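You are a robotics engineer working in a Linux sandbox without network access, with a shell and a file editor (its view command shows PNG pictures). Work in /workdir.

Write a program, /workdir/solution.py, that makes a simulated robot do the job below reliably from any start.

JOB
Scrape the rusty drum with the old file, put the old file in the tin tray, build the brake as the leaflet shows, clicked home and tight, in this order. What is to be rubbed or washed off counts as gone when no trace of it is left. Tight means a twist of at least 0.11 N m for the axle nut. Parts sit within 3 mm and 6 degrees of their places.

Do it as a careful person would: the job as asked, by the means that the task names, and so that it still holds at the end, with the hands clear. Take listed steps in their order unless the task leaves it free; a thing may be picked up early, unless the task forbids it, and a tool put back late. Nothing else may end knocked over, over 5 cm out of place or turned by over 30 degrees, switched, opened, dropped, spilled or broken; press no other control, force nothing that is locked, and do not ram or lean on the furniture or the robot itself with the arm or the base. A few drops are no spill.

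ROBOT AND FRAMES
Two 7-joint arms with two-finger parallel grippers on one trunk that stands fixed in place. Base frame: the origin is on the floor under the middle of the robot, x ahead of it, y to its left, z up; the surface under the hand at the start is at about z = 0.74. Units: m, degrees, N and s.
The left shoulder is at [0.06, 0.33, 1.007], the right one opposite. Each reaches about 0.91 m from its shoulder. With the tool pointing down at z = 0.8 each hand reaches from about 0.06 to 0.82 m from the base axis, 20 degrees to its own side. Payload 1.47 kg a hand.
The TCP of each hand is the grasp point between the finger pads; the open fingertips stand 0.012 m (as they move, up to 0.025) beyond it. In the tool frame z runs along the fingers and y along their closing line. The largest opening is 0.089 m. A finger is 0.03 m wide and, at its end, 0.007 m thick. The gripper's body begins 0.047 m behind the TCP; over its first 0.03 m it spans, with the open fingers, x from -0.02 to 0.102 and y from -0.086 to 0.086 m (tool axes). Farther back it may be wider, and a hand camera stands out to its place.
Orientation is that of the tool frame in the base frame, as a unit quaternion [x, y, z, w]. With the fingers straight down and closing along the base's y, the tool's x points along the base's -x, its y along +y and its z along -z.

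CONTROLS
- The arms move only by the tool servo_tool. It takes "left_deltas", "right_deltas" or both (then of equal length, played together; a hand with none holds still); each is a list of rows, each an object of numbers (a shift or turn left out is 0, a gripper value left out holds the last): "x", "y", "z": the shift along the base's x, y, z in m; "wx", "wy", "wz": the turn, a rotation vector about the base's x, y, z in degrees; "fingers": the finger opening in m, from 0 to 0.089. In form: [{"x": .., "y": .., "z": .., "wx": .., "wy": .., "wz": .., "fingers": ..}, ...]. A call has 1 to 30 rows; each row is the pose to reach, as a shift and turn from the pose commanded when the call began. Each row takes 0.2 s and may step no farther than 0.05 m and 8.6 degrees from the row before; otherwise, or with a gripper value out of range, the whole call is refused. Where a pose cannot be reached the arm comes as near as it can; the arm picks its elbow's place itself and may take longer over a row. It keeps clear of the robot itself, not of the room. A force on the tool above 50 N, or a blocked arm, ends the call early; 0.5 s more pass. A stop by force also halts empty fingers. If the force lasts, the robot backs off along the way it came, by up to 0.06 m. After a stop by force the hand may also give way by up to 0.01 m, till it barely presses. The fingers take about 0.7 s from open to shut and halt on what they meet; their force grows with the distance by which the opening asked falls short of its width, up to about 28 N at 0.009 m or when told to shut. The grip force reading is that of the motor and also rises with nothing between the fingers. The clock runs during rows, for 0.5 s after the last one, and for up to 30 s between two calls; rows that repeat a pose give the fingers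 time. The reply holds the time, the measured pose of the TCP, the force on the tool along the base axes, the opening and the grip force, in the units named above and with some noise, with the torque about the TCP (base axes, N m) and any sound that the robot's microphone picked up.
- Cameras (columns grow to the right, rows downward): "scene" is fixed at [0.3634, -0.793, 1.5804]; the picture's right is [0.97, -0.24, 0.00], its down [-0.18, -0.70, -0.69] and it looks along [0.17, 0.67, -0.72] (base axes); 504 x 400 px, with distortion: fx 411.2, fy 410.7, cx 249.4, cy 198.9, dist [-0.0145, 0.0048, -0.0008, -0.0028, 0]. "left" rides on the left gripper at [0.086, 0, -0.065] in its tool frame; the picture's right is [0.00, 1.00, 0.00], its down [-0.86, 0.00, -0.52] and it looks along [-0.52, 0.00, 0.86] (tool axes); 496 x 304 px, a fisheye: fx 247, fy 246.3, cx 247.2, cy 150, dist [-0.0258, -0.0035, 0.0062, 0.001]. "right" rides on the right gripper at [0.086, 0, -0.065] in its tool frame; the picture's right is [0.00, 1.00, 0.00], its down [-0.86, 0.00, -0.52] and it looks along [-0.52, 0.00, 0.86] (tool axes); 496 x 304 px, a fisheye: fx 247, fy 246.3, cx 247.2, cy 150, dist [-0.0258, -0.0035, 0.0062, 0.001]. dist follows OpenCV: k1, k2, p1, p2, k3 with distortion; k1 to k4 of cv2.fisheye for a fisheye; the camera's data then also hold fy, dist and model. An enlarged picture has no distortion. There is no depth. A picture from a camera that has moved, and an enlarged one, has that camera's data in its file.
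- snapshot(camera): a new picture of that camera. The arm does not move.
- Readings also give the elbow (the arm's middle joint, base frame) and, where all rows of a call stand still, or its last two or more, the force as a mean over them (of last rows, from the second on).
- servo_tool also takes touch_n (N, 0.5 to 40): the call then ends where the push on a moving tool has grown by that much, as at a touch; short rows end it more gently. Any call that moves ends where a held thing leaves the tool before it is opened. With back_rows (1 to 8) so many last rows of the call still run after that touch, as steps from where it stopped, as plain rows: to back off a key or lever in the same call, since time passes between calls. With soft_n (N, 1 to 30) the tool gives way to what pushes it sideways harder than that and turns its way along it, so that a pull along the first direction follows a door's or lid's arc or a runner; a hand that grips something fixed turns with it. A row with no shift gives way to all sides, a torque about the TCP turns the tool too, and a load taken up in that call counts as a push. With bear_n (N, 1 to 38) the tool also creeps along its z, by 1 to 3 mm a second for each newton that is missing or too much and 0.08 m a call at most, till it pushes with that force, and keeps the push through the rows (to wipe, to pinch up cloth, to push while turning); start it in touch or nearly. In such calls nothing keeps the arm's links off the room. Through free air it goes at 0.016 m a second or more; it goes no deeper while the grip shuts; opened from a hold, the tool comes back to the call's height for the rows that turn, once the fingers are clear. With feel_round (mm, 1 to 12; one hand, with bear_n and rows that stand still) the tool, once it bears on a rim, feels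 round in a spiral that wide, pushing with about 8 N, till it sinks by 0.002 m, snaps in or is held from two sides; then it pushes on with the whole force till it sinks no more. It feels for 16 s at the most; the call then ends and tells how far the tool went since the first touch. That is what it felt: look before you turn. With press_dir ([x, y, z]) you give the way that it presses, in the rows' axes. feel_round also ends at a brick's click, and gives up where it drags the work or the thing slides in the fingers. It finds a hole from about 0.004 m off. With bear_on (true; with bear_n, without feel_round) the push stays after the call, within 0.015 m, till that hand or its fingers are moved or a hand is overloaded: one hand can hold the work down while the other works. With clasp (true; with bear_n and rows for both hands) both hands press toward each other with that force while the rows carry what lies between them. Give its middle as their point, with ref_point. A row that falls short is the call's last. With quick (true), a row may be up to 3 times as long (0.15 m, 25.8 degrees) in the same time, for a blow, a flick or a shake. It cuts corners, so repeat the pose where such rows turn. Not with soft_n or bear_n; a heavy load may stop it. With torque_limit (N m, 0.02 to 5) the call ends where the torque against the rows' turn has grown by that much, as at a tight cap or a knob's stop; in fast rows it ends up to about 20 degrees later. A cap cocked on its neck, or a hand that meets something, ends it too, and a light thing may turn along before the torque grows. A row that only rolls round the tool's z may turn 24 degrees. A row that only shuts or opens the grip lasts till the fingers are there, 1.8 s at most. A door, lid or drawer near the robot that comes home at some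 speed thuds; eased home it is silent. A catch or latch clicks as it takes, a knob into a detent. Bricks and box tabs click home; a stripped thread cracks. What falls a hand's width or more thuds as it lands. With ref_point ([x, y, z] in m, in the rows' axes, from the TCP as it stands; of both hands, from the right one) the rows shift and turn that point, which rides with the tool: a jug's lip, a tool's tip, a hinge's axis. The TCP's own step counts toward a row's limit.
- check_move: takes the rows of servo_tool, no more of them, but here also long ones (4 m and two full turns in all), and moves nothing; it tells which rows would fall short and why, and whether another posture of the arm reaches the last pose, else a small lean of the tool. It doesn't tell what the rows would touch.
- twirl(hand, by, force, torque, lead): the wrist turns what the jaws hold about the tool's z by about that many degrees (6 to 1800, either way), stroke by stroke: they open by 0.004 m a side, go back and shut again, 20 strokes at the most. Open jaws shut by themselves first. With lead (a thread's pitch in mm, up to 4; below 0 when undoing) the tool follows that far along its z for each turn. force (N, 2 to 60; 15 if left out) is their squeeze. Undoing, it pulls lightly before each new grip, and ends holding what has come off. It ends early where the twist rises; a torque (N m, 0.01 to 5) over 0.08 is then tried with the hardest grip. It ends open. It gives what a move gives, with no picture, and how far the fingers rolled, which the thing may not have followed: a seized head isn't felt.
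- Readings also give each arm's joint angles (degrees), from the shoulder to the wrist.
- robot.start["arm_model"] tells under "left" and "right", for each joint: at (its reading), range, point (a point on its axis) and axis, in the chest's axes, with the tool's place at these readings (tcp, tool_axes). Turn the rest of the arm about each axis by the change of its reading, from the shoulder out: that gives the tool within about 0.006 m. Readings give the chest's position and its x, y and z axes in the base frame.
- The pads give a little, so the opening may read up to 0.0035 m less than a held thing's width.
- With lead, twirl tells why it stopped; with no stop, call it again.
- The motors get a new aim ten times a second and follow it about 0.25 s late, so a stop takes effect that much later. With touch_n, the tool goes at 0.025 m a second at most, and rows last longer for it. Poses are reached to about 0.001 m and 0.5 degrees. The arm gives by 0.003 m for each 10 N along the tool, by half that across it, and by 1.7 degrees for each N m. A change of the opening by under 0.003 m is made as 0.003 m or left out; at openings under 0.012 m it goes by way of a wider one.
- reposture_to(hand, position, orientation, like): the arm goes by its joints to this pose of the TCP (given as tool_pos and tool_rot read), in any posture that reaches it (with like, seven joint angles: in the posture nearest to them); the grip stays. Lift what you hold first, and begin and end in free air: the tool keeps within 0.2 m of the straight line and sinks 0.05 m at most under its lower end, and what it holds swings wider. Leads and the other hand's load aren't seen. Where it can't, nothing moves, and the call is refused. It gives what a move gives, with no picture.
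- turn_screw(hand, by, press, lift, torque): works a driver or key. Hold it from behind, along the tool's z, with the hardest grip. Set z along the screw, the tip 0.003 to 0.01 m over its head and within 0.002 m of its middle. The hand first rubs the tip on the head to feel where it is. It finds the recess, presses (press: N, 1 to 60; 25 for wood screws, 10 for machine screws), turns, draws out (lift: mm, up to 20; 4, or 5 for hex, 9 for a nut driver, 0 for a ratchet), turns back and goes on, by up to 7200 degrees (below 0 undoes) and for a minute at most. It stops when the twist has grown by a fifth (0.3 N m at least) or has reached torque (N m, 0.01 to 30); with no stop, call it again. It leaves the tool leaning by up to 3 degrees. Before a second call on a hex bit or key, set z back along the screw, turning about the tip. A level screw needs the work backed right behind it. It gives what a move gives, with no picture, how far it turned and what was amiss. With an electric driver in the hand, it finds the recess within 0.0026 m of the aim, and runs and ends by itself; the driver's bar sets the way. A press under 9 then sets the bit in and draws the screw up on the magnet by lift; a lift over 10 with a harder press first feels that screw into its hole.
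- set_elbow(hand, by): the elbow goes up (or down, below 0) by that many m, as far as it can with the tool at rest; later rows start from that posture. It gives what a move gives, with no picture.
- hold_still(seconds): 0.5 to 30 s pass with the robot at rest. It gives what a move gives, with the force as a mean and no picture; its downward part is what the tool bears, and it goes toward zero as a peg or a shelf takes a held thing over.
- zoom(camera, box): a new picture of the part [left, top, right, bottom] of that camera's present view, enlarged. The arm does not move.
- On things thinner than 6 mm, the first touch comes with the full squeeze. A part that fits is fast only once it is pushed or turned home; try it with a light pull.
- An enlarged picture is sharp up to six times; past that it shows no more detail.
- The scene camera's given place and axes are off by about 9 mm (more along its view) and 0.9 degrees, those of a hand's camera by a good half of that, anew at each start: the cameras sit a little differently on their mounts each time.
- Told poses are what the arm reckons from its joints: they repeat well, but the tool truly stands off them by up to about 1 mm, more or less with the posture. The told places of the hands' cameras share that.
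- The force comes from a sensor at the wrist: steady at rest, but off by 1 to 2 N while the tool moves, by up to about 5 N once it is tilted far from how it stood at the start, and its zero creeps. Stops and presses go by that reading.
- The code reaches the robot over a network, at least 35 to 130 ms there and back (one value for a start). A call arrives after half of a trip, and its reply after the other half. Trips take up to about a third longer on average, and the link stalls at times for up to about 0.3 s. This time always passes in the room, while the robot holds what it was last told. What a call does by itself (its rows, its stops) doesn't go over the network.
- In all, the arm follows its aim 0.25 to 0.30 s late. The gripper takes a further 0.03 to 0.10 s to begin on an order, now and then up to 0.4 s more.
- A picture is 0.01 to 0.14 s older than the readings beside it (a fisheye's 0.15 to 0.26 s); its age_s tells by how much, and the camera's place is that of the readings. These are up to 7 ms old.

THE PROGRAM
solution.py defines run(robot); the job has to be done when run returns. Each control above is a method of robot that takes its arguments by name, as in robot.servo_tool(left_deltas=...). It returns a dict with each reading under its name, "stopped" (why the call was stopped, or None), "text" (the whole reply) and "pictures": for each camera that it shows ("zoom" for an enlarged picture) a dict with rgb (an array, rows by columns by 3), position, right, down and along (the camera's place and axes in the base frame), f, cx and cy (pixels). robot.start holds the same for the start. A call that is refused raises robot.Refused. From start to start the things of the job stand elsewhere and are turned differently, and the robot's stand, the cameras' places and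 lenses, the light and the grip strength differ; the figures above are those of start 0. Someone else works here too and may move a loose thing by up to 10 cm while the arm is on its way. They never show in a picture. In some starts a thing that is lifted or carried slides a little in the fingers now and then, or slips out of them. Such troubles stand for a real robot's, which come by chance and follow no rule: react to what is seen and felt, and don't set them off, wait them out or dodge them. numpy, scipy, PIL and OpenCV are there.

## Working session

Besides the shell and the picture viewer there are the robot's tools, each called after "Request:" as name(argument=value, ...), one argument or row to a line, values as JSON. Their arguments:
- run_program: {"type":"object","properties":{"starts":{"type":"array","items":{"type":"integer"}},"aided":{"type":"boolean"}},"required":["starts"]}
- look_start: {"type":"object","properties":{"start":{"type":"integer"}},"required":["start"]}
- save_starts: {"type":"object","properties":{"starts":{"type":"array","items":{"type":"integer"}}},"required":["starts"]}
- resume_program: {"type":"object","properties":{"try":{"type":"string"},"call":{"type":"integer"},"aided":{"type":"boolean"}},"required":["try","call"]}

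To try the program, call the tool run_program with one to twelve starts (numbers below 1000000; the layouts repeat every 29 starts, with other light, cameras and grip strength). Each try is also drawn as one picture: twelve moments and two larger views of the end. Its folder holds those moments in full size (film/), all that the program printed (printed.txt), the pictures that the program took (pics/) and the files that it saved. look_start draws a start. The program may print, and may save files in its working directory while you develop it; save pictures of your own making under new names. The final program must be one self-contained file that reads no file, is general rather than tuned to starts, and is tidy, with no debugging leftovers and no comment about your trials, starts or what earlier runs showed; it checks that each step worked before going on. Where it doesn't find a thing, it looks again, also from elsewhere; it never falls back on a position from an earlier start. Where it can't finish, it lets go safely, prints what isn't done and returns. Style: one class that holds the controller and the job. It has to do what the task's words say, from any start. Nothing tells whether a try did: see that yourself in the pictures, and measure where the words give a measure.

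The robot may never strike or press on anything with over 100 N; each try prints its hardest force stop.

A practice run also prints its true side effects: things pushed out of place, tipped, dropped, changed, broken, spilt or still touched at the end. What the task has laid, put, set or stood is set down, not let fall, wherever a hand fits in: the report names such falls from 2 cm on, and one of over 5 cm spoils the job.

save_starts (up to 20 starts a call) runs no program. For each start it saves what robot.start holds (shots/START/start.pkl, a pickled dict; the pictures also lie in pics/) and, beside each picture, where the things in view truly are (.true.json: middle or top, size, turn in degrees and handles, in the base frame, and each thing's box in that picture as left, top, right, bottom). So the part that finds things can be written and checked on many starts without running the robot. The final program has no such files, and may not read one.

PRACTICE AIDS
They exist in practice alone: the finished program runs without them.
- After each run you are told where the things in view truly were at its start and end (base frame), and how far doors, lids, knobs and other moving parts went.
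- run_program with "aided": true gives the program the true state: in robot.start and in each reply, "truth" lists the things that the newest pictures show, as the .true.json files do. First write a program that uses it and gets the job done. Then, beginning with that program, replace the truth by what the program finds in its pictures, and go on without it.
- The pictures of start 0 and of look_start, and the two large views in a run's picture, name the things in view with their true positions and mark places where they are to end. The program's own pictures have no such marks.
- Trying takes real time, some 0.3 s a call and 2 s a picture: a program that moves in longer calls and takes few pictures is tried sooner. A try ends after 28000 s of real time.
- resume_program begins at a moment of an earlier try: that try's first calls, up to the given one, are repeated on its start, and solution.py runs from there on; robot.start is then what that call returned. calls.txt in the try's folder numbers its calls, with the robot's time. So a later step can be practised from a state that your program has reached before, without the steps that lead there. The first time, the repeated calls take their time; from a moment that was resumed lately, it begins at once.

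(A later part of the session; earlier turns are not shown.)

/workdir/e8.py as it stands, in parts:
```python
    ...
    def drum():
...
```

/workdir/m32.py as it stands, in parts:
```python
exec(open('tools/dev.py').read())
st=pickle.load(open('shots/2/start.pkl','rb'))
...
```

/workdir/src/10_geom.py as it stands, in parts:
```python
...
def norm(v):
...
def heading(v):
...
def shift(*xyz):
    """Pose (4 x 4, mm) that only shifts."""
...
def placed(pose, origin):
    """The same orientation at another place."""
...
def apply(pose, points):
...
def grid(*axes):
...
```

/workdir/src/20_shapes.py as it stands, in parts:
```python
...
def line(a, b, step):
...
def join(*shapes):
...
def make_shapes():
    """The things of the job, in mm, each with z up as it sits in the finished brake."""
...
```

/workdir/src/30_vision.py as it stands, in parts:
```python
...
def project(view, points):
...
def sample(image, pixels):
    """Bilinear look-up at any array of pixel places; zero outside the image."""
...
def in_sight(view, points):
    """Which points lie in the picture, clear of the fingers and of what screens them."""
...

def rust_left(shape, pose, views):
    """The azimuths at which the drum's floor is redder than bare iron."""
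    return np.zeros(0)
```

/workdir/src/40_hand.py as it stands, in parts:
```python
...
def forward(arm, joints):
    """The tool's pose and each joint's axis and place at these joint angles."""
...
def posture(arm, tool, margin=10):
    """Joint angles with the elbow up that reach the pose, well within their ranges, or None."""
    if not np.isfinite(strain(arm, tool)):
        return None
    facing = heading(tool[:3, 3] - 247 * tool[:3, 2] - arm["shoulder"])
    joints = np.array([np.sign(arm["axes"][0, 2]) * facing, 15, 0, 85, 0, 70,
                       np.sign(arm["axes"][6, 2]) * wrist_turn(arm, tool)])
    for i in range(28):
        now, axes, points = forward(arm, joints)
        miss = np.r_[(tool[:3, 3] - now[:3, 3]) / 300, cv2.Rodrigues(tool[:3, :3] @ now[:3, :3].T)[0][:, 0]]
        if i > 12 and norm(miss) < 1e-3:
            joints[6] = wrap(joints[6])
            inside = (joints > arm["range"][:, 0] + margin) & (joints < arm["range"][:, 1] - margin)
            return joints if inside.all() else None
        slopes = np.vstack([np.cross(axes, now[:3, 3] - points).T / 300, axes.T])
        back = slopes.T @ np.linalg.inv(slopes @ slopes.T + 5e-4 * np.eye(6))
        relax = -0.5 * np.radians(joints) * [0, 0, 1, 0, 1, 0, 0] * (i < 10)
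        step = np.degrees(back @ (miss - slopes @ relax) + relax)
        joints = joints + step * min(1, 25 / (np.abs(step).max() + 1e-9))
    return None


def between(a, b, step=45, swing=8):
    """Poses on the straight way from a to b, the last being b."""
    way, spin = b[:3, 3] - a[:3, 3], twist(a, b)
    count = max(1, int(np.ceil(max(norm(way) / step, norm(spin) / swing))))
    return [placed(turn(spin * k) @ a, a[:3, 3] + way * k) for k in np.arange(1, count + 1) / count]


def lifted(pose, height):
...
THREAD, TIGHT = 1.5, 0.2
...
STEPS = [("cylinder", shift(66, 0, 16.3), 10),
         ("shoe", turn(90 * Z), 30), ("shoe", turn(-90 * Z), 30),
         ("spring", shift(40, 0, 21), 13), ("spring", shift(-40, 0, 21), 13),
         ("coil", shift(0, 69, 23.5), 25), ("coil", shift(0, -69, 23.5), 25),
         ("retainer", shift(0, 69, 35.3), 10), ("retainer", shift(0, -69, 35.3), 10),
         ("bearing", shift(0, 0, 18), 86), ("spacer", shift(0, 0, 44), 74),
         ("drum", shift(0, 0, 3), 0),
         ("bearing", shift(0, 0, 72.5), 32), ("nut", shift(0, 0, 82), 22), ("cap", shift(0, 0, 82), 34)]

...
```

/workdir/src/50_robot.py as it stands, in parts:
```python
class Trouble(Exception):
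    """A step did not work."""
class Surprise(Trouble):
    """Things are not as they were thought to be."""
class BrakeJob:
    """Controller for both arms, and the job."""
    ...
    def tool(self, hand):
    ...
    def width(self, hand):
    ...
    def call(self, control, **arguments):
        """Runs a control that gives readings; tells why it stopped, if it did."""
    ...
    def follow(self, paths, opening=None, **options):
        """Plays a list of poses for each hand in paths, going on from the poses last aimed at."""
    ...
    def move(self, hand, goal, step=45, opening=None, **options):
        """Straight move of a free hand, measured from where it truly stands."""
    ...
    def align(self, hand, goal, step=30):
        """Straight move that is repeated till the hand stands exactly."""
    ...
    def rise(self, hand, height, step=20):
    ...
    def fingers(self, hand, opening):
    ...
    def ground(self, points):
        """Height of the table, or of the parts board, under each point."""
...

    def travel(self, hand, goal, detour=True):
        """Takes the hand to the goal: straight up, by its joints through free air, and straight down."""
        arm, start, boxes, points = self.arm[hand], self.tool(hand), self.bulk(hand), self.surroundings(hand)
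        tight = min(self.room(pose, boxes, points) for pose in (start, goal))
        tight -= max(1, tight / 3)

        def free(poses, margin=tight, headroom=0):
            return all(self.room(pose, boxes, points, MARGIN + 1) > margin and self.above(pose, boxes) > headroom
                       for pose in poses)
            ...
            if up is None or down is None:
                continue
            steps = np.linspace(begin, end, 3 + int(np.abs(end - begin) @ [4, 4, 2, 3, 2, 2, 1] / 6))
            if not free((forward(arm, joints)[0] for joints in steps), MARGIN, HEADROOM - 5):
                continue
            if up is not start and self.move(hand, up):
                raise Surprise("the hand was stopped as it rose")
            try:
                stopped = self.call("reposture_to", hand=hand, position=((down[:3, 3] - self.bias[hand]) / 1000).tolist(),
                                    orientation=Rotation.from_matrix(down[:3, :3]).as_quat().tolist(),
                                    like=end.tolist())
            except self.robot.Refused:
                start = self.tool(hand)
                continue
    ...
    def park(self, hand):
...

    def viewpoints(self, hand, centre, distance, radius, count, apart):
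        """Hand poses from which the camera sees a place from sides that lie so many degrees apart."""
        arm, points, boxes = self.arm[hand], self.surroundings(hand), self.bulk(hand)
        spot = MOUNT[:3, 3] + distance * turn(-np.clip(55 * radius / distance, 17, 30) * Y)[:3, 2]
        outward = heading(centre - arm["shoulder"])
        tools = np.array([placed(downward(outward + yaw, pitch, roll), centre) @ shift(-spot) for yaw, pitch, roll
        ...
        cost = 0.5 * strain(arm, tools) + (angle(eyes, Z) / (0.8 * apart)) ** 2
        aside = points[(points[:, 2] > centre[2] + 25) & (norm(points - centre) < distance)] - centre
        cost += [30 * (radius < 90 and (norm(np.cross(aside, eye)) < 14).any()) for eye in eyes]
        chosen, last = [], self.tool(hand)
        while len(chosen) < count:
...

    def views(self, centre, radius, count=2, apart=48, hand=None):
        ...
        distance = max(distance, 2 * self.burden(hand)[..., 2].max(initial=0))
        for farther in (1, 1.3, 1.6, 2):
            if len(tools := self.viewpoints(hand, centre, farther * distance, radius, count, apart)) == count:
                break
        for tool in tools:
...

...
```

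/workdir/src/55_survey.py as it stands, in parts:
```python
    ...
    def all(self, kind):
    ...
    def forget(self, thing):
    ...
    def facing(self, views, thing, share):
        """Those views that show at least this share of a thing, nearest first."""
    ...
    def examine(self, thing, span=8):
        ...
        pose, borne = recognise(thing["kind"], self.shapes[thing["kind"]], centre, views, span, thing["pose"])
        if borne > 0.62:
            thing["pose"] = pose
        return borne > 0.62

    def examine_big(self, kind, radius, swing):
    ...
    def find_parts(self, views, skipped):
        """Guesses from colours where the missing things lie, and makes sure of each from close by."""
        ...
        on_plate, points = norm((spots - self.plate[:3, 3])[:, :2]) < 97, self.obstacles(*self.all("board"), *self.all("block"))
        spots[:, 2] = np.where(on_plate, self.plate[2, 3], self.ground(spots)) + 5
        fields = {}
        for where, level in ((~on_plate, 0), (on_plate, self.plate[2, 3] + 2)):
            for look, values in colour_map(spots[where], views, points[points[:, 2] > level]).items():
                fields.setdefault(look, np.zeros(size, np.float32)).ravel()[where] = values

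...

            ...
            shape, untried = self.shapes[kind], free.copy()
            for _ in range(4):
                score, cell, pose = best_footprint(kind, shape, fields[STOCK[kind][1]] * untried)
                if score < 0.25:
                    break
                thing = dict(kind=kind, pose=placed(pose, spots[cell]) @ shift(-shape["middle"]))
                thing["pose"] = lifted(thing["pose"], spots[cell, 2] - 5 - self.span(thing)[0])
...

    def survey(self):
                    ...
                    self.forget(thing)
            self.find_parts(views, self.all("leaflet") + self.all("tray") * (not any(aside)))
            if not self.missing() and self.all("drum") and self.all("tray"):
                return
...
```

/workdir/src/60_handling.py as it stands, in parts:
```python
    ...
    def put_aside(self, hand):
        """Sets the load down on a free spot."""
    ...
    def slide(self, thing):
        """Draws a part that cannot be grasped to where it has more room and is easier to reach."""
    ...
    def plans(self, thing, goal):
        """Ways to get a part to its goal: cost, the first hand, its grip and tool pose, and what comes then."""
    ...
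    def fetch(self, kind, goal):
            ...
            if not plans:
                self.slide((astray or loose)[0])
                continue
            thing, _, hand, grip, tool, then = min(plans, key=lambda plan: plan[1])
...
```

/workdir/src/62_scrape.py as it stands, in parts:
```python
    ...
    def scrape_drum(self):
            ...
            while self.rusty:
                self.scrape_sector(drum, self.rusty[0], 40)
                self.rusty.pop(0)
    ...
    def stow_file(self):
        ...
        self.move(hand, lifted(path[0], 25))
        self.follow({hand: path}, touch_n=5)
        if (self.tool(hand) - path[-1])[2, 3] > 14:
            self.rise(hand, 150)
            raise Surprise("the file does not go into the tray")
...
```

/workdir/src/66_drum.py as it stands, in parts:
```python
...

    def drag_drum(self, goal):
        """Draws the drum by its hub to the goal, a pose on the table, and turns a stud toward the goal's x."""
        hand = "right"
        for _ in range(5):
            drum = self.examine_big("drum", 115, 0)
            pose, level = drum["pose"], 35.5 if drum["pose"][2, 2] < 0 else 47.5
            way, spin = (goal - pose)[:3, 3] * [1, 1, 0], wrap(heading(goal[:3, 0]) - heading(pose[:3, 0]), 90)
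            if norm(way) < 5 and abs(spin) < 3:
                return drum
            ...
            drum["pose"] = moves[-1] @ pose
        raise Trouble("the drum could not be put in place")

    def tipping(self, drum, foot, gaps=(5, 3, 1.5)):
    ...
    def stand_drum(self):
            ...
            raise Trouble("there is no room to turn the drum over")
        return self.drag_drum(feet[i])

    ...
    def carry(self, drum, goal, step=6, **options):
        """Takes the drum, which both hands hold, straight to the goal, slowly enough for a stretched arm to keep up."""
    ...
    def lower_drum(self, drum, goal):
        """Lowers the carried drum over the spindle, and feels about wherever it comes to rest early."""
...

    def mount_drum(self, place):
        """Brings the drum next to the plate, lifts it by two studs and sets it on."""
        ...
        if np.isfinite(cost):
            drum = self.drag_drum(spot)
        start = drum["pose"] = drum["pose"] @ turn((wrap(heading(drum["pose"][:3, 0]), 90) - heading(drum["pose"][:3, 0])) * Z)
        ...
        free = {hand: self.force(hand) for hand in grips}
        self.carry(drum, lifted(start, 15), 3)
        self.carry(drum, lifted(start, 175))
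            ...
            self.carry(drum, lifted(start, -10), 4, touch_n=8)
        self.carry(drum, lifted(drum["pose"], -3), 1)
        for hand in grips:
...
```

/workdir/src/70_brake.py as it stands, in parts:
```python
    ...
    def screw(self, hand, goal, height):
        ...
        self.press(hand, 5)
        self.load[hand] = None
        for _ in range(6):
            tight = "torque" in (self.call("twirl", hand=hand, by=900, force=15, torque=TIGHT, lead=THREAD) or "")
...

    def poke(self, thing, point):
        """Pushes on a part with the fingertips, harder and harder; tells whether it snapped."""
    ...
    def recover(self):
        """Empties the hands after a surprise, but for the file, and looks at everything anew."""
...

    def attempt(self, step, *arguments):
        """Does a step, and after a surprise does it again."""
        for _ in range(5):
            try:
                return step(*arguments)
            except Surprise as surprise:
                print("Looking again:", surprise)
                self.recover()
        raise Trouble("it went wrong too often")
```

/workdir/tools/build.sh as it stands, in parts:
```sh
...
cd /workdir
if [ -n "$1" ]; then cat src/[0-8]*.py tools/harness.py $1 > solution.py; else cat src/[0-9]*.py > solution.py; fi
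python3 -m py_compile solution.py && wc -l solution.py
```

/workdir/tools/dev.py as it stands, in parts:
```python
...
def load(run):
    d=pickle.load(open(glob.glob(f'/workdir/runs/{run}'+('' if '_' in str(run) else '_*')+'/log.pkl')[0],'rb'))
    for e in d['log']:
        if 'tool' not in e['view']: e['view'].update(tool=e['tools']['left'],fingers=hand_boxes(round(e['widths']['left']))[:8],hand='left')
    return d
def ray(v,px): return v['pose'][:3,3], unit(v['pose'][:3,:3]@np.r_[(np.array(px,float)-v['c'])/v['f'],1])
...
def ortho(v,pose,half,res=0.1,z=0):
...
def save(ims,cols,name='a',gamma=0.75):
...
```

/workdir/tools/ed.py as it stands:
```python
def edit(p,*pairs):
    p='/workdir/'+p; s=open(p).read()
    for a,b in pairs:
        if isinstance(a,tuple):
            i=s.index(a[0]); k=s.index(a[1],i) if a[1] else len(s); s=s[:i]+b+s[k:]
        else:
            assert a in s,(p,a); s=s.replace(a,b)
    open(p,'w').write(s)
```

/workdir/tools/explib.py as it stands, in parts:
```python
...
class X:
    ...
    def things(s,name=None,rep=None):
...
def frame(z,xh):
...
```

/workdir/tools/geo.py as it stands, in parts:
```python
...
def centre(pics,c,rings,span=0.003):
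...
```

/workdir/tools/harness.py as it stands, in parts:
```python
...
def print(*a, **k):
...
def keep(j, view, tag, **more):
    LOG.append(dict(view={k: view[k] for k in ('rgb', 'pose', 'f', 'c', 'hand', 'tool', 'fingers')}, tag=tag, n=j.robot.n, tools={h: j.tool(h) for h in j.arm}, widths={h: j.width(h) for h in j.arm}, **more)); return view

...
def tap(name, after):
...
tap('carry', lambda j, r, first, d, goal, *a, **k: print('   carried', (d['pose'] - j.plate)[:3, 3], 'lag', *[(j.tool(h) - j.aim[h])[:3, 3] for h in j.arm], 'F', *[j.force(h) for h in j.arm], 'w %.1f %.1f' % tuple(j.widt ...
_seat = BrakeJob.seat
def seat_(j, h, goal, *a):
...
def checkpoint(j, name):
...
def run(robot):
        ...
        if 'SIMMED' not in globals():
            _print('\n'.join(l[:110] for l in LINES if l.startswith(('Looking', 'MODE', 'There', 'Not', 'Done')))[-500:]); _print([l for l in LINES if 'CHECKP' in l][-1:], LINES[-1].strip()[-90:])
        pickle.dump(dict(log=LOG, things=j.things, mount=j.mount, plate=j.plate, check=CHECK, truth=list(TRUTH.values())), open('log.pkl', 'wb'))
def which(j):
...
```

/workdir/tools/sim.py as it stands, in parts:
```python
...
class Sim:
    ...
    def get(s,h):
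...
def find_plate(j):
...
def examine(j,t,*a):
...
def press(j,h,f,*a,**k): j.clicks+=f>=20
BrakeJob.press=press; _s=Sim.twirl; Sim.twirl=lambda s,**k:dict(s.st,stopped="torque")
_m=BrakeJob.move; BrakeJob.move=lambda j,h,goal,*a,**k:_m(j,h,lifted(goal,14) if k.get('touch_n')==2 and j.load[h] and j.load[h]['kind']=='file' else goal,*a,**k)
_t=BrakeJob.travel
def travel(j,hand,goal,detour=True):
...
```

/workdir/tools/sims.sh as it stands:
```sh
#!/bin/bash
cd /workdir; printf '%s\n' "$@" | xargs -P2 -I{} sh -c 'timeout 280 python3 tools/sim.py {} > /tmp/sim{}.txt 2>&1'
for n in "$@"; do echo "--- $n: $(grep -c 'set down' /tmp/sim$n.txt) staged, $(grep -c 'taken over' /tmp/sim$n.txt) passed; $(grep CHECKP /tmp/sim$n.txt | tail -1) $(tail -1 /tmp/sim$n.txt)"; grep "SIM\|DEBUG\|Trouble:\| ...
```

View /workdir/view/a.png

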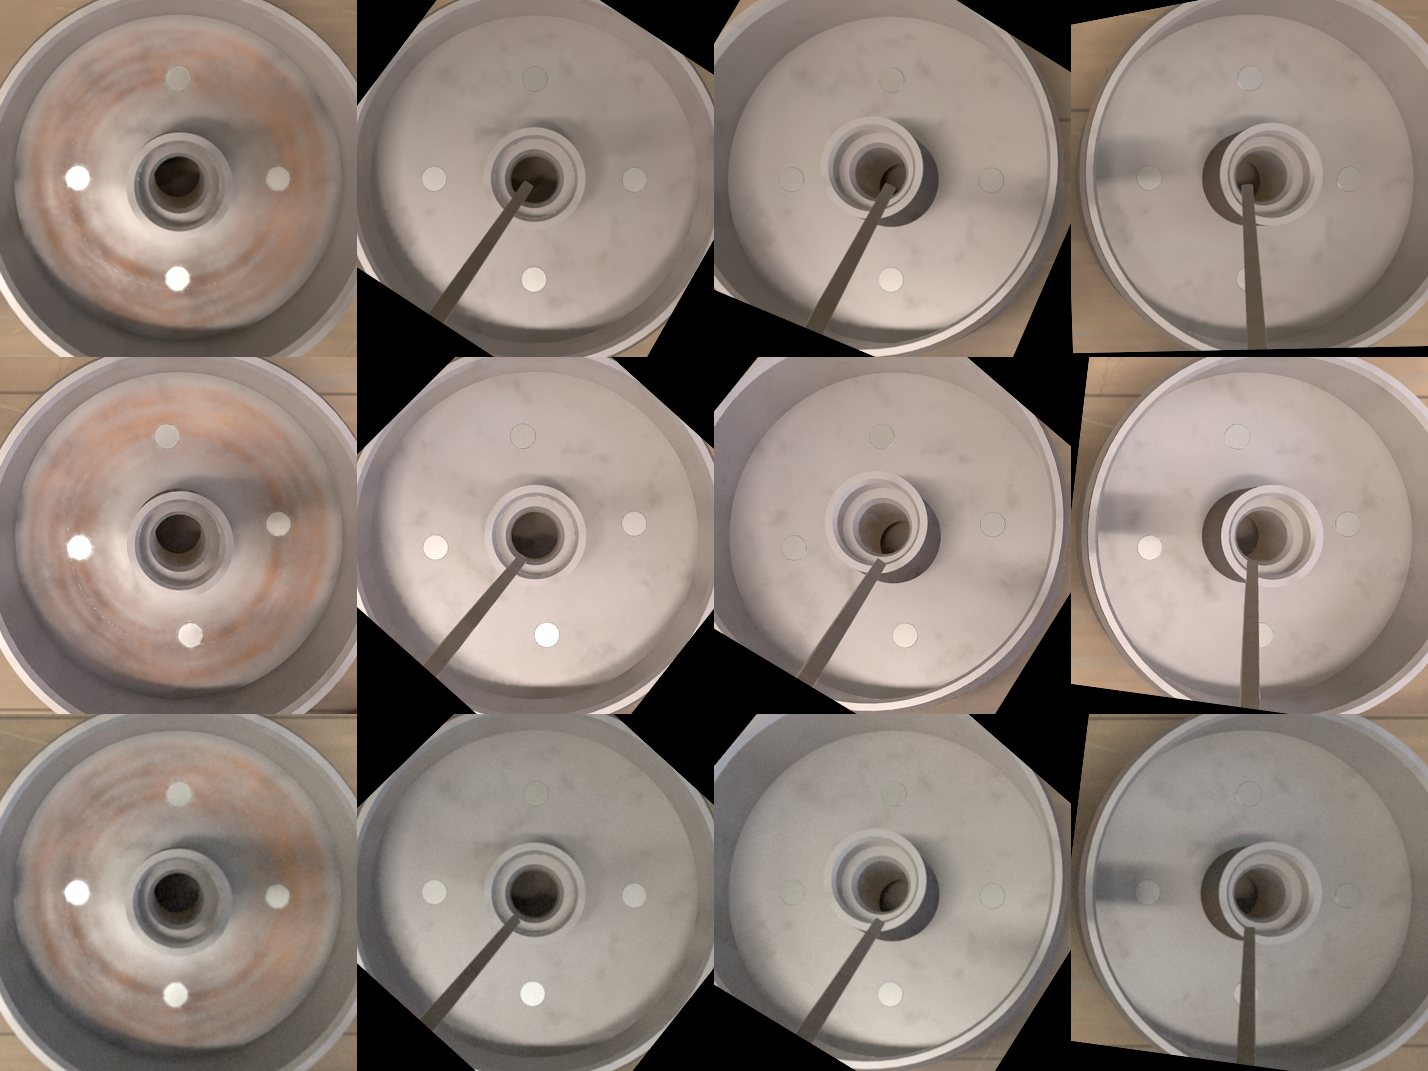

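```bash
cd /workdir && cat > m34.py <<'EOF'
exec(open('tools/dev.py').read())
ims=[]; S=make_shapes()
def red(v,P):
    a=ortho(v,P,98,0.7).astype(np.float32); a=np.log(cv2.GaussianBlur(a,(0,0),1.5)+2); r=a[...,0]-a[...,2]
    g=np.hypot(*np.mgrid[-98:98:0.7,-98:98:0.7])[:len(r),:len(r)]; r-=np.median(r[(g>30)&(g<86)]); return np.repeat(np.clip(100+r*900,0,255).astype(np.uint8)[...,None],3,2)
for s in (1,2,13):
    d=load('039_start%d'%s); th=pickle.loads(d['check']['t'][1])['things']; drum=[t for t in th if t['kind']=='drum'][0]
    P=shift(apply(drum['pose'],41.5*Z))
    for i in (72,73,74): ims.append(red(d['log'][i]['view'],P))
    ims.append(red(d['log'][71]['view'],P)); ims.append(red(d['log'][67]['view'],P))
d=load('034_start2'); drum=[t for t in d['things'] if t['kind']=='drum'][0]
for i in (95,147,153,155,158):
    e=d['log'][i]; pose=e['over'][0][1] if 'over' in e and e['over'][0][0]=='drum' else drum['pose']; ims.append(red(e['view'],shift(apply(pose,41.5*Z))))
save(ims,5,gamma=1)
EOF
python3 m34.py
```

```text
(1120, 1400, 3)
```

View /workdir/view/a.png

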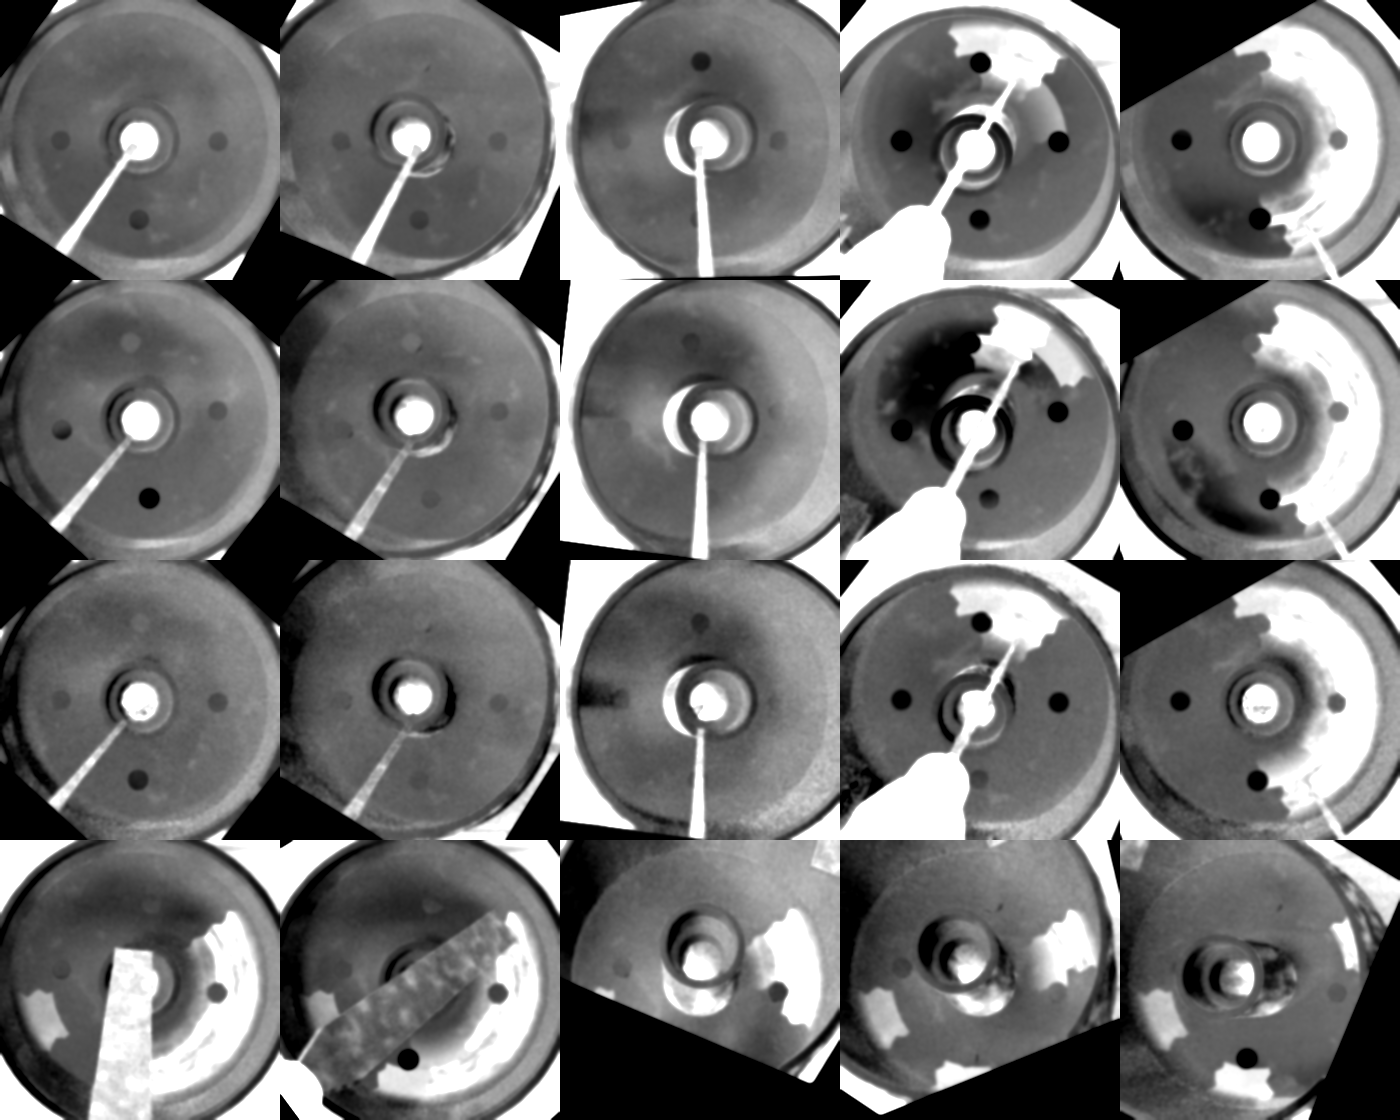

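```bash
cd /workdir && sed -n '/^def in_sight/,/^def /p' src/30_vision.py | head -22; cat > /tmp/e.py <<'EOF'
exec(open('/workdir/tools/ed.py').read())
edit('src/30_vision.py',(("def rust_left(",None),'''def rust_left(shape, pose, views, least=0.06):
    """The headings, from the drum's middle, at which its floor is redder than bare iron from all sides."""
    axis = np.arange(-88, 89.0)
    offsets = grid(axis, axis, [0])
    spots, excess = apply(pose, 41.5 * Z) + offsets, np.full(len(offsets), np.inf)
    for view in views:
        colour = np.log(sample(cv2.GaussianBlur(view["rgb"].astype(np.float32), (0, 0), 2) + 2, project(view, spots)))
        redness = colour[:, 0] - colour[:, 2]
        seen = (np.abs(norm(offsets) - 58) < 28) & in_sight(dict(view, screens=[(shape, pose)]), spots + Z)
        if seen.any():
            excess[seen] = np.minimum(excess[seen], redness[seen] - np.percentile(redness[seen], 30))
    red = (np.isfinite(excess) & (excess > least)).astype(np.uint8).reshape(len(axis), -1)
    return heading(offsets[cv2.erode(red, np.ones((5, 5))).ravel() > 0])
'''))
EOF
python3 /tmp/e.py; cat > m35.py <<'EOF'
exec(open('tools/dev.py').read())
S=make_shapes()
def burden(held):
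    skin = apply(held, S['file']["skin"]); slices = np.array_split(skin[np.argsort(skin[:, np.ptp(skin, axis=0).argmax()])], 6)
    return np.array([[piece.min(0), piece.max(0)] for piece in slices])
for s in (1,2,13):
    d=load('039_start%d'%s); th=pickle.loads(d['check']['t'][1])['things']; drum=[t for t in th if t['kind']=='drum'][0]; f=[t for t in th if t['kind']=='file'][0]
    for idx in ((72,73,74),(72,),(73,),(74,),(71,),(56,)):
        vs=[dict(d['log'][i]['view'],fingers=np.concatenate([d['log'][i]['view']['fingers'],burden(f['held'])])) for i in idx]
        print(s,idx,[len(rust_left(S['drum'],drum['pose'],vs,t)) for t in (0.02,0.03,0.04,0.05,0.06,0.08)])
d=load('034_start2'); drum=[t for t in d['things'] if t['kind']=='drum'][0]
for idx in ((153,),(155,),(158,),(155,158)):
    e=d['log'][idx[0]]; pose=e['over'][0][1] if 'over' in e and e['over'][0][0]=='drum' else drum['pose']
    for t in (0.05,0.06,0.08): print(idx,t,np.histogram(rust_left(S['drum'],pose,[d['log'][i]['view'] for i in idx],t)%360,np.arange(0,361,30))[0])
EOF
python3 m35.py
```

```text
def in_sight(view, points):
    """Which points lie in the picture, clear of the fingers and of what screens them."""
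    eye, pixels = view["pose"][:3, 3], project(view, points)
    seen = ((pixels > 3) & (pixels < np.array(view["rgb"].shape[1::-1]) - 4)).all(1)
    own = apply(inv(view["tool"]), eye)
    along = (view["fingers"] - own) / (apply(inv(view["tool"]), points[seen]) - own + 1e-9)[:, None, None]
    seen[seen] = ~(along.min(2).max(-1) < np.minimum(along.max(2).min(-1), 1)).any(1)
    for shape, pose in view.get("screens", []):
        if seen.any():
            seen[seen] = ~hidden(shape, apply(inv(pose), points[seen]), apply(inv(pose), eye))
    return seen


def showing(shape, pose, view):
1 (72, 73, 74) [1555, 309, 0, 0, 0, 0]
1 (72,) [3067, 1375, 144, 0, 0, 0]
1 (73,) [2360, 404, 0, 0, 0, 0]
1 (74,) [4627, 2801, 1257, 63, 0, 0]
1 (71,) [2917, 2475, 2308, 2152, 1983, 1722]
1 (56,) [8295, 7575, 6991, 6288, 5752, 4696]
2 (72, 73, 74) [2123, 1241, 235, 7, 0, 0]
2 (72,) [3278, 2090, 1011, 266, 19, 0]
2 (73,) [2840, 1497, 305, 10, 0, 0]
2 (74,) [5712, 4959, 4231, 3537, 2757, 704]
2 (71,) [6606, 4169, 2202, 1877, 1826, 1731]
2 (56,) [8715, 8201, 7739, 7193, 6609, 5151]
13 (72, 73, 74) [2280, 1065, 220, 0, 0, 0]
13 (72,) [3137, 1968, 758, 5, 0, 0]
13 (73,) [3184, 1343, 305, 0, 0, 0]
13 (74,) [5567, 4610, 3610, 2511, 1529, 8]
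13 (71,) [2250, 1893, 1825, 1758, 1707, 1600]
13 (56,) [8152, 7450, 6835, 6218, 5620, 4588]
(153,) 0.05 [   0    0   27  119   22    0    0    0  605 1363  866  190]
(153,) 0.06 [   0    0    0   21    0    0    0    0  590 1342  709  100]
(153,) 0.08 [   0    0    0    0    0    0    0    0  567 1303  253    0]
(155,) 0.05 [   0    0    0  428   62  133    0    0   24 1151  473  199]
(155,) 0.06 [   0    0    0  399   49  129    0    0   13 1093  244    0]
(155,) 0.08 [   0    0    0  333   39  121    0    0    4 1024  211    0]
(158,) 0.05 [  0   0   0 438  64 516 103   0   0 160  51   0]
(158,) 0.06 [  0   0   0 408  54 498 102   0   0 154  49   0]
(158,) 0.08 [  0   0   0 334  39 457  92   0   0 139  44   0]
(155, 158) 0.05 [  0   0   0 391  54 510  93   0   0 601 170   0]
(155, 158) 0.06 [  0   0   0 359  41 494  90   0   0 587 137   0]
(155, 158) 0.08 [  0   0   0 287  30 451  78   0   0 560  90   0]SRC:614: RuntimeWarning: divide by zero encountered in log
SRC:615: RuntimeWarning: invalid value encountered in subtract
```

```bash
cd /workdir && cat > /tmp/e.py <<'EOF'
exec(open('/workdir/tools/ed.py').read())
edit('src/30_vision.py',("def rust_left(shape, pose, views, least=0.06):","def rust_left(shape, pose, views):"),
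 ("(0, 0), 2) + 2, project(view, spots)))","(0, 0), 2), project(view, spots)) + 2)"),("(excess > least)","(excess > 0.065)"))
edit('src/40_hand.py',("def between(a, b,",'''def halts(arm, begin, end):
    """Joint angles at which to halt between two postures, the last being the end.

    The robot only goes evenly by its joints as long as that keeps the tool near the straight line.
    """
    way = np.array([forward(arm, joints)[0][:3, 3] for joints in np.linspace(begin, end, 9)])
    chord = np.linspace(way[0], way[-1], 9)
    if norm(way - chord).max() < 130 and way[:, 2].min() > chord[:, 2].min() - 30:
        return [end]
    return halts(arm, begin, (begin + end) / 2) + halts(arm, (begin + end) / 2, end)


def between(a, b,'''),('("bearing", shift(0, 0, 72.5), 32)','("bearing", shift(0, 0, 70.2), 34)'))
edit('src/50_robot.py',
 (("            try:\n                stopped = self.call(\"reposture_to\"","            return None\n        if not detour"),
'''            try:
                for joints in halts(arm, begin, end)[:-1]:
                    self.swing(hand, forward(arm, joints)[0], joints)
                self.swing(hand, down, end)
            except self.robot.Refused:
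                start = self.tool(hand)
                continue
            if level > goal[2, 3] and self.move(hand, goal, 30):
                raise Surprise("the hand was stopped as it came down")
'''),
 ("    def travel(self, hand, goal, detour=True):",'''    def swing(self, hand, pose, joints):
        """Goes by the joints to a pose, in about this posture."""
        stopped = self.call("reposture_to", hand=hand, position=((pose[:3, 3] - self.bias[hand]) / 1000).tolist(),
                            orientation=Rotation.from_matrix(pose[:3, :3]).as_quat().tolist(), like=joints.tolist())
        self.aim[hand] = self.tool(hand)
        if stopped:
            raise Surprise("the hand was stopped on its way")

    def travel(self, hand, goal, detour=True):'''),
 ("def viewpoints(self, hand, centre, distance, radius, count, apart):","def viewpoints(self, hand, centre, distance, radius, count, apart, clear):"),
 ('''so many degrees apart."""''','''so many degrees apart.

        The line of sight to a small place stays this clear of higher things.
        """'''),
 (("        aside = points[(points","        chosen, last = [], self"),
'''        if radius < 90:
            aside = points[(points[:, 2] > centre[2] + 25) & (norm(points - centre) < distance)] - centre
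            gaps = np.array([norm(np.cross(aside, eye)).min(initial=18) for eye in eyes])
            cost += np.where(gaps < clear, np.inf, 2 * (18 - gaps))
'''),
 ('''        for farther in (1, 1.3, 1.6, 2):
            if len(tools := self.viewpoints(hand, centre, farther * distance, radius, count, apart)) == count:
''','''        for farther, clear in (1, 9), (1.3, 9), (1.7, 9), (1, 0), (1.3, 0), (1.6, 0), (2, 0):
            if len(tools := self.viewpoints(hand, centre, farther * distance, radius, count, apart, clear)) == count:
'''))
edit('src/55_survey.py',
 ('''        if borne > 0.62:
            thing["pose"] = pose
        return borne > 0.62
''','''        skin = apply(pose, self.shapes[thing["kind"]]["skin"])
        if borne < 0.62 or skin[:, 2].min() < self.ground(skin).min() - 2.5 \\
                or len(self.facing(views, dict(thing, pose=pose), 0.25)) < 2:
            return False
        thing["pose"] = pose
        return True
'''),
 ('''        spots[:, 2] = np.where(on_plate, self.plate[2, 3], self.ground(spots)) + 5
        fields = {}
        for where, level in ((~on_plate, 0), (on_plate, self.plate[2, 3] + 2)):
''','''        deck, fields = self.plate[2, 3] + 48 * any(drum.get("fixed") for drum in self.all("drum")), {}
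        spots[:, 2] = np.where(on_plate, deck, self.ground(spots)) + 5
        for where, level in ((~on_plate, 0), (on_plate, deck + 2)):
'''),
 ('''            self.find_parts(views, self.all("leaflet") + self.all("tray") * (not any(aside)))
''','''            unlikely = self.all("tray") + [drum for drum in self.all("drum") if not drum.get("fixed")]
            self.find_parts(views, self.all("leaflet") + unlikely * (not any(aside)))
'''))
edit('src/62_scrape.py',("self.rusty[0], 40)","self.rusty[0], 20)"),
 ('''        self.follow({hand: path}, touch_n=5)
        if (self.tool(hand) - path[-1])[2, 3] > 14:
''','''        for _ in range(4):
            if ahead := [pose for pose in path if pose[2, 3] < self.tool(hand)[2, 3] - 7]:
                self.follow({hand: between(self.aim[hand], ahead[0]) + ahead[1:]}, touch_n=9)
        if (self.tool(hand) - path[-1])[2, 3] > 14:
'''))
edit('src/66_drum.py',("def drag_drum(self, goal):","def drag_drum(self, goal, slack):"),
 ('''and turns a stud toward the goal's x."""''','''and turns a stud toward the goal's x, within the slack."""'''),
 ("        for _ in range(5):\n            drum = self.examine_big","        for tries_left in range(5, -1, -1):\n            drum = self.examine_big"),
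 ("if norm(way) < 5 and abs(spin) < 3:","if norm(way) < 5 and abs(spin) < slack or not tries_left:"),
 ('''        raise Trouble("the drum could not be put in place")\n''',""),
 ("return self.drag_drum(feet[i])","return self.drag_drum(feet[i], 3)"),
 ("drum = self.drag_drum(spot)","drum = self.drag_drum(spot, 10)"),
 (('''        self.carry(drum, lifted(start, 15), 3)''','''        self.carry(drum, lifted(drum["pose"], -3), 1)'''),
'''        try:
            seated = self.lift_drum(drum, start, goal)
        except Surprise:
            for hand in grips:
                if self.width(hand) > 5:
                    self.move(hand, placed(self.tool(hand), np.r_[self.tool(hand)[:2, 3], self.table + 70]), touch_n=12)
            raise
'''),
 ("    def mount_drum(self, place):",'''    def lift_drum(self, drum, start, goal):
        """Carries the drum onto the spindle, or back if it does not go on; tells which."""
        self.carry(drum, lifted(start, 15), 3)
        self.carry(drum, lifted(start, 175))
        self.carry(drum, lifted(goal, 112))
        if self.lower_drum(drum, goal):
            return True
        for pose in lifted(goal, 112), lifted(start, 175), lifted(start, 20):
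            self.carry(drum, pose)
        self.carry(drum, lifted(start, -10), 4, touch_n=8)
        return False

    def mount_drum(self, place):'''))
edit('src/70_brake.py',
 (("        self.load[hand] = None\n        for _ in range(6):","    def poke("),
'''        self.load[hand], thing["pose"] = None, goal
        level = self.tool(hand)[2, 3] - 2
        for _ in range(9):
            stopped = self.call("twirl", hand=hand, by=600, force=15, torque=TIGHT, lead=THREAD) or ""
            self.aim[hand], level = self.tool(hand), min(level, self.tool(hand)[2, 3])
            tight = "torque" in stopped and self.width(hand) > 25
            if tight or level < tool[2, 3] - 5:
                break
            self.fingers(hand, 31)
            self.align(hand, frame(-Z, self.aim[hand][:3, 0], np.r_[goal[:2, 3], max(level, tool[2, 3] - 2)]))
        self.fingers(hand, 31)
        self.rise(hand, 40)
        if not tight:
            thing["doubtful"] = True
            raise Surprise("the nut is not tight")
        return True

'''),
 (("    def attempt(self, step",None),'''    def attempt(self, step, *arguments):
        """Does a step; when it goes wrong, looks at everything anew and tries again."""
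        for tries in range(6):
            try:
                if tries:
                    self.recover()
                return step(*arguments)
            except (Trouble, self.robot.Refused) as trouble:
                print("Looking again:", trouble)
        raise Trouble("it went wrong too often")

    def do_job(self):
        """Does the steps in their order; where one cannot be done, lets go and tells what is left."""
        steps = [("finding the things", self.survey), ("scraping the drum", self.scrape_drum),
                 ("putting the file in the tray", self.stow_file), ("turning the drum over", self.turn_drum)]
        steps += [("fitting the drum", self.mount_drum, place) if kind == "drum" else
                  ("fitting the " + kind, self.mount_part, kind, place, height) for kind, place, height in STEPS]
        try:
            self.find_plate()
            while steps:
                self.attempt(*steps[0][1:])
                steps.pop(0)
            print("Done.")
        except (Trouble, self.robot.Refused) as trouble:
            print("Stopped, because", trouble)
            print("Not done:", ", ".join(step[0] for step in steps))
        for hand in sorted(self.arm, key=lambda hand: self.load[hand] is None):
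            with suppress(Trouble, self.robot.Refused):
                if self.load[hand] is not None:
                    self.put_aside(hand)
            with suppress(Trouble, self.robot.Refused):
                self.park(hand)
'''))
edit('src/60_handling.py',('''                self.slide((astray or loose)[0])
''','''                if not self.examine(thing := (astray or loose)[0], 12):
                    self.forget(thing)
                    raise Surprise("the " + kind + " is not where it was")
                if not any(self.plans(thing, goal)):
                    self.slide(thing)
'''))
edit('tools/harness.py',("LOG.append(dict(view={k: view[k] for k in ('rgb', 'pose', 'f', 'c', 'hand', 'tool', 'fingers')},","LOG.append(dict(view={k: view[k] for k in ('pose', 'f', 'c', 'hand', 'tool', 'fingers')}, jpg=cv2.imencode('.jpg', view['rgb'], [cv2.IMWRITE_JPEG_QUALITY, 96])[1],"),
 ("_seat = BrakeJob.seat","""tap('swing', lambda j, r, first, h, pose, q: np.abs(j.joints(h) - q).max() > 8 and print('   posture off', j.joints(h) - q))
_attempt = BrakeJob.attempt
def attempt_(j, step, *a):
    checkpoint(j, '%d%s' % (len(CHECK), a[0] if a and isinstance(a[0], str) else step.__name__)); return _attempt(j, step, *a)
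BrakeJob.attempt = attempt_
_seat = BrakeJob.seat"""),("('Looking', 'MODE', 'There', 'Not', 'Done')","('Looking', 'MODE', 'There', 'Not', 'Done', 'Stopped')"))
edit('tools/dev.py',("    for e in d['log']:\n        if 'tool'","    for e in d['log']:\n        if 'jpg' in e: e['view']['rgb']=cv2.imdecode(e['jpg'],1)\n        if 'tool'"))
EOF
python3 /tmp/e.py; cat > a7.py <<'EOF'
def main(j):
    j.do_job()
EOF
cat > src/90_run.py <<'EOF'


def run(robot):
    BrakeJob(robot).do_job()
EOF
sed -i 's/Sim.twirl=lambda s,\*\*k:dict(s.st,stopped="torque")/Sim.twirl=lambda s,**k:dict(s.st,stopped="torque",**{k["hand"]+"_grip_width":0.029})/' tools/sim.py
sed -i 's/_t=BrakeJob.travel/_w=BrakeJob.swing\n_t=BrakeJob.travel/' tools/sim.py
tools/build.sh a7.py; tools/sims.sh 3 17; grep -c "posture off" /tmp/sim3.txt; tail -3 /tmp/sim3.txt
```

```text
2316 solution.py
--- 3: 3 staged, 3 passed; == CHECKPOINT 18cap call 596 t1057 cpu 93
SIM: unreachable right [ 606.3 -566.9  855.7]
--- 17: 1 staged, 3 passed; == CHECKPOINT 18cap call 541 t974 cpu 86
3
   poked cap True
Done.
cpu 93
```

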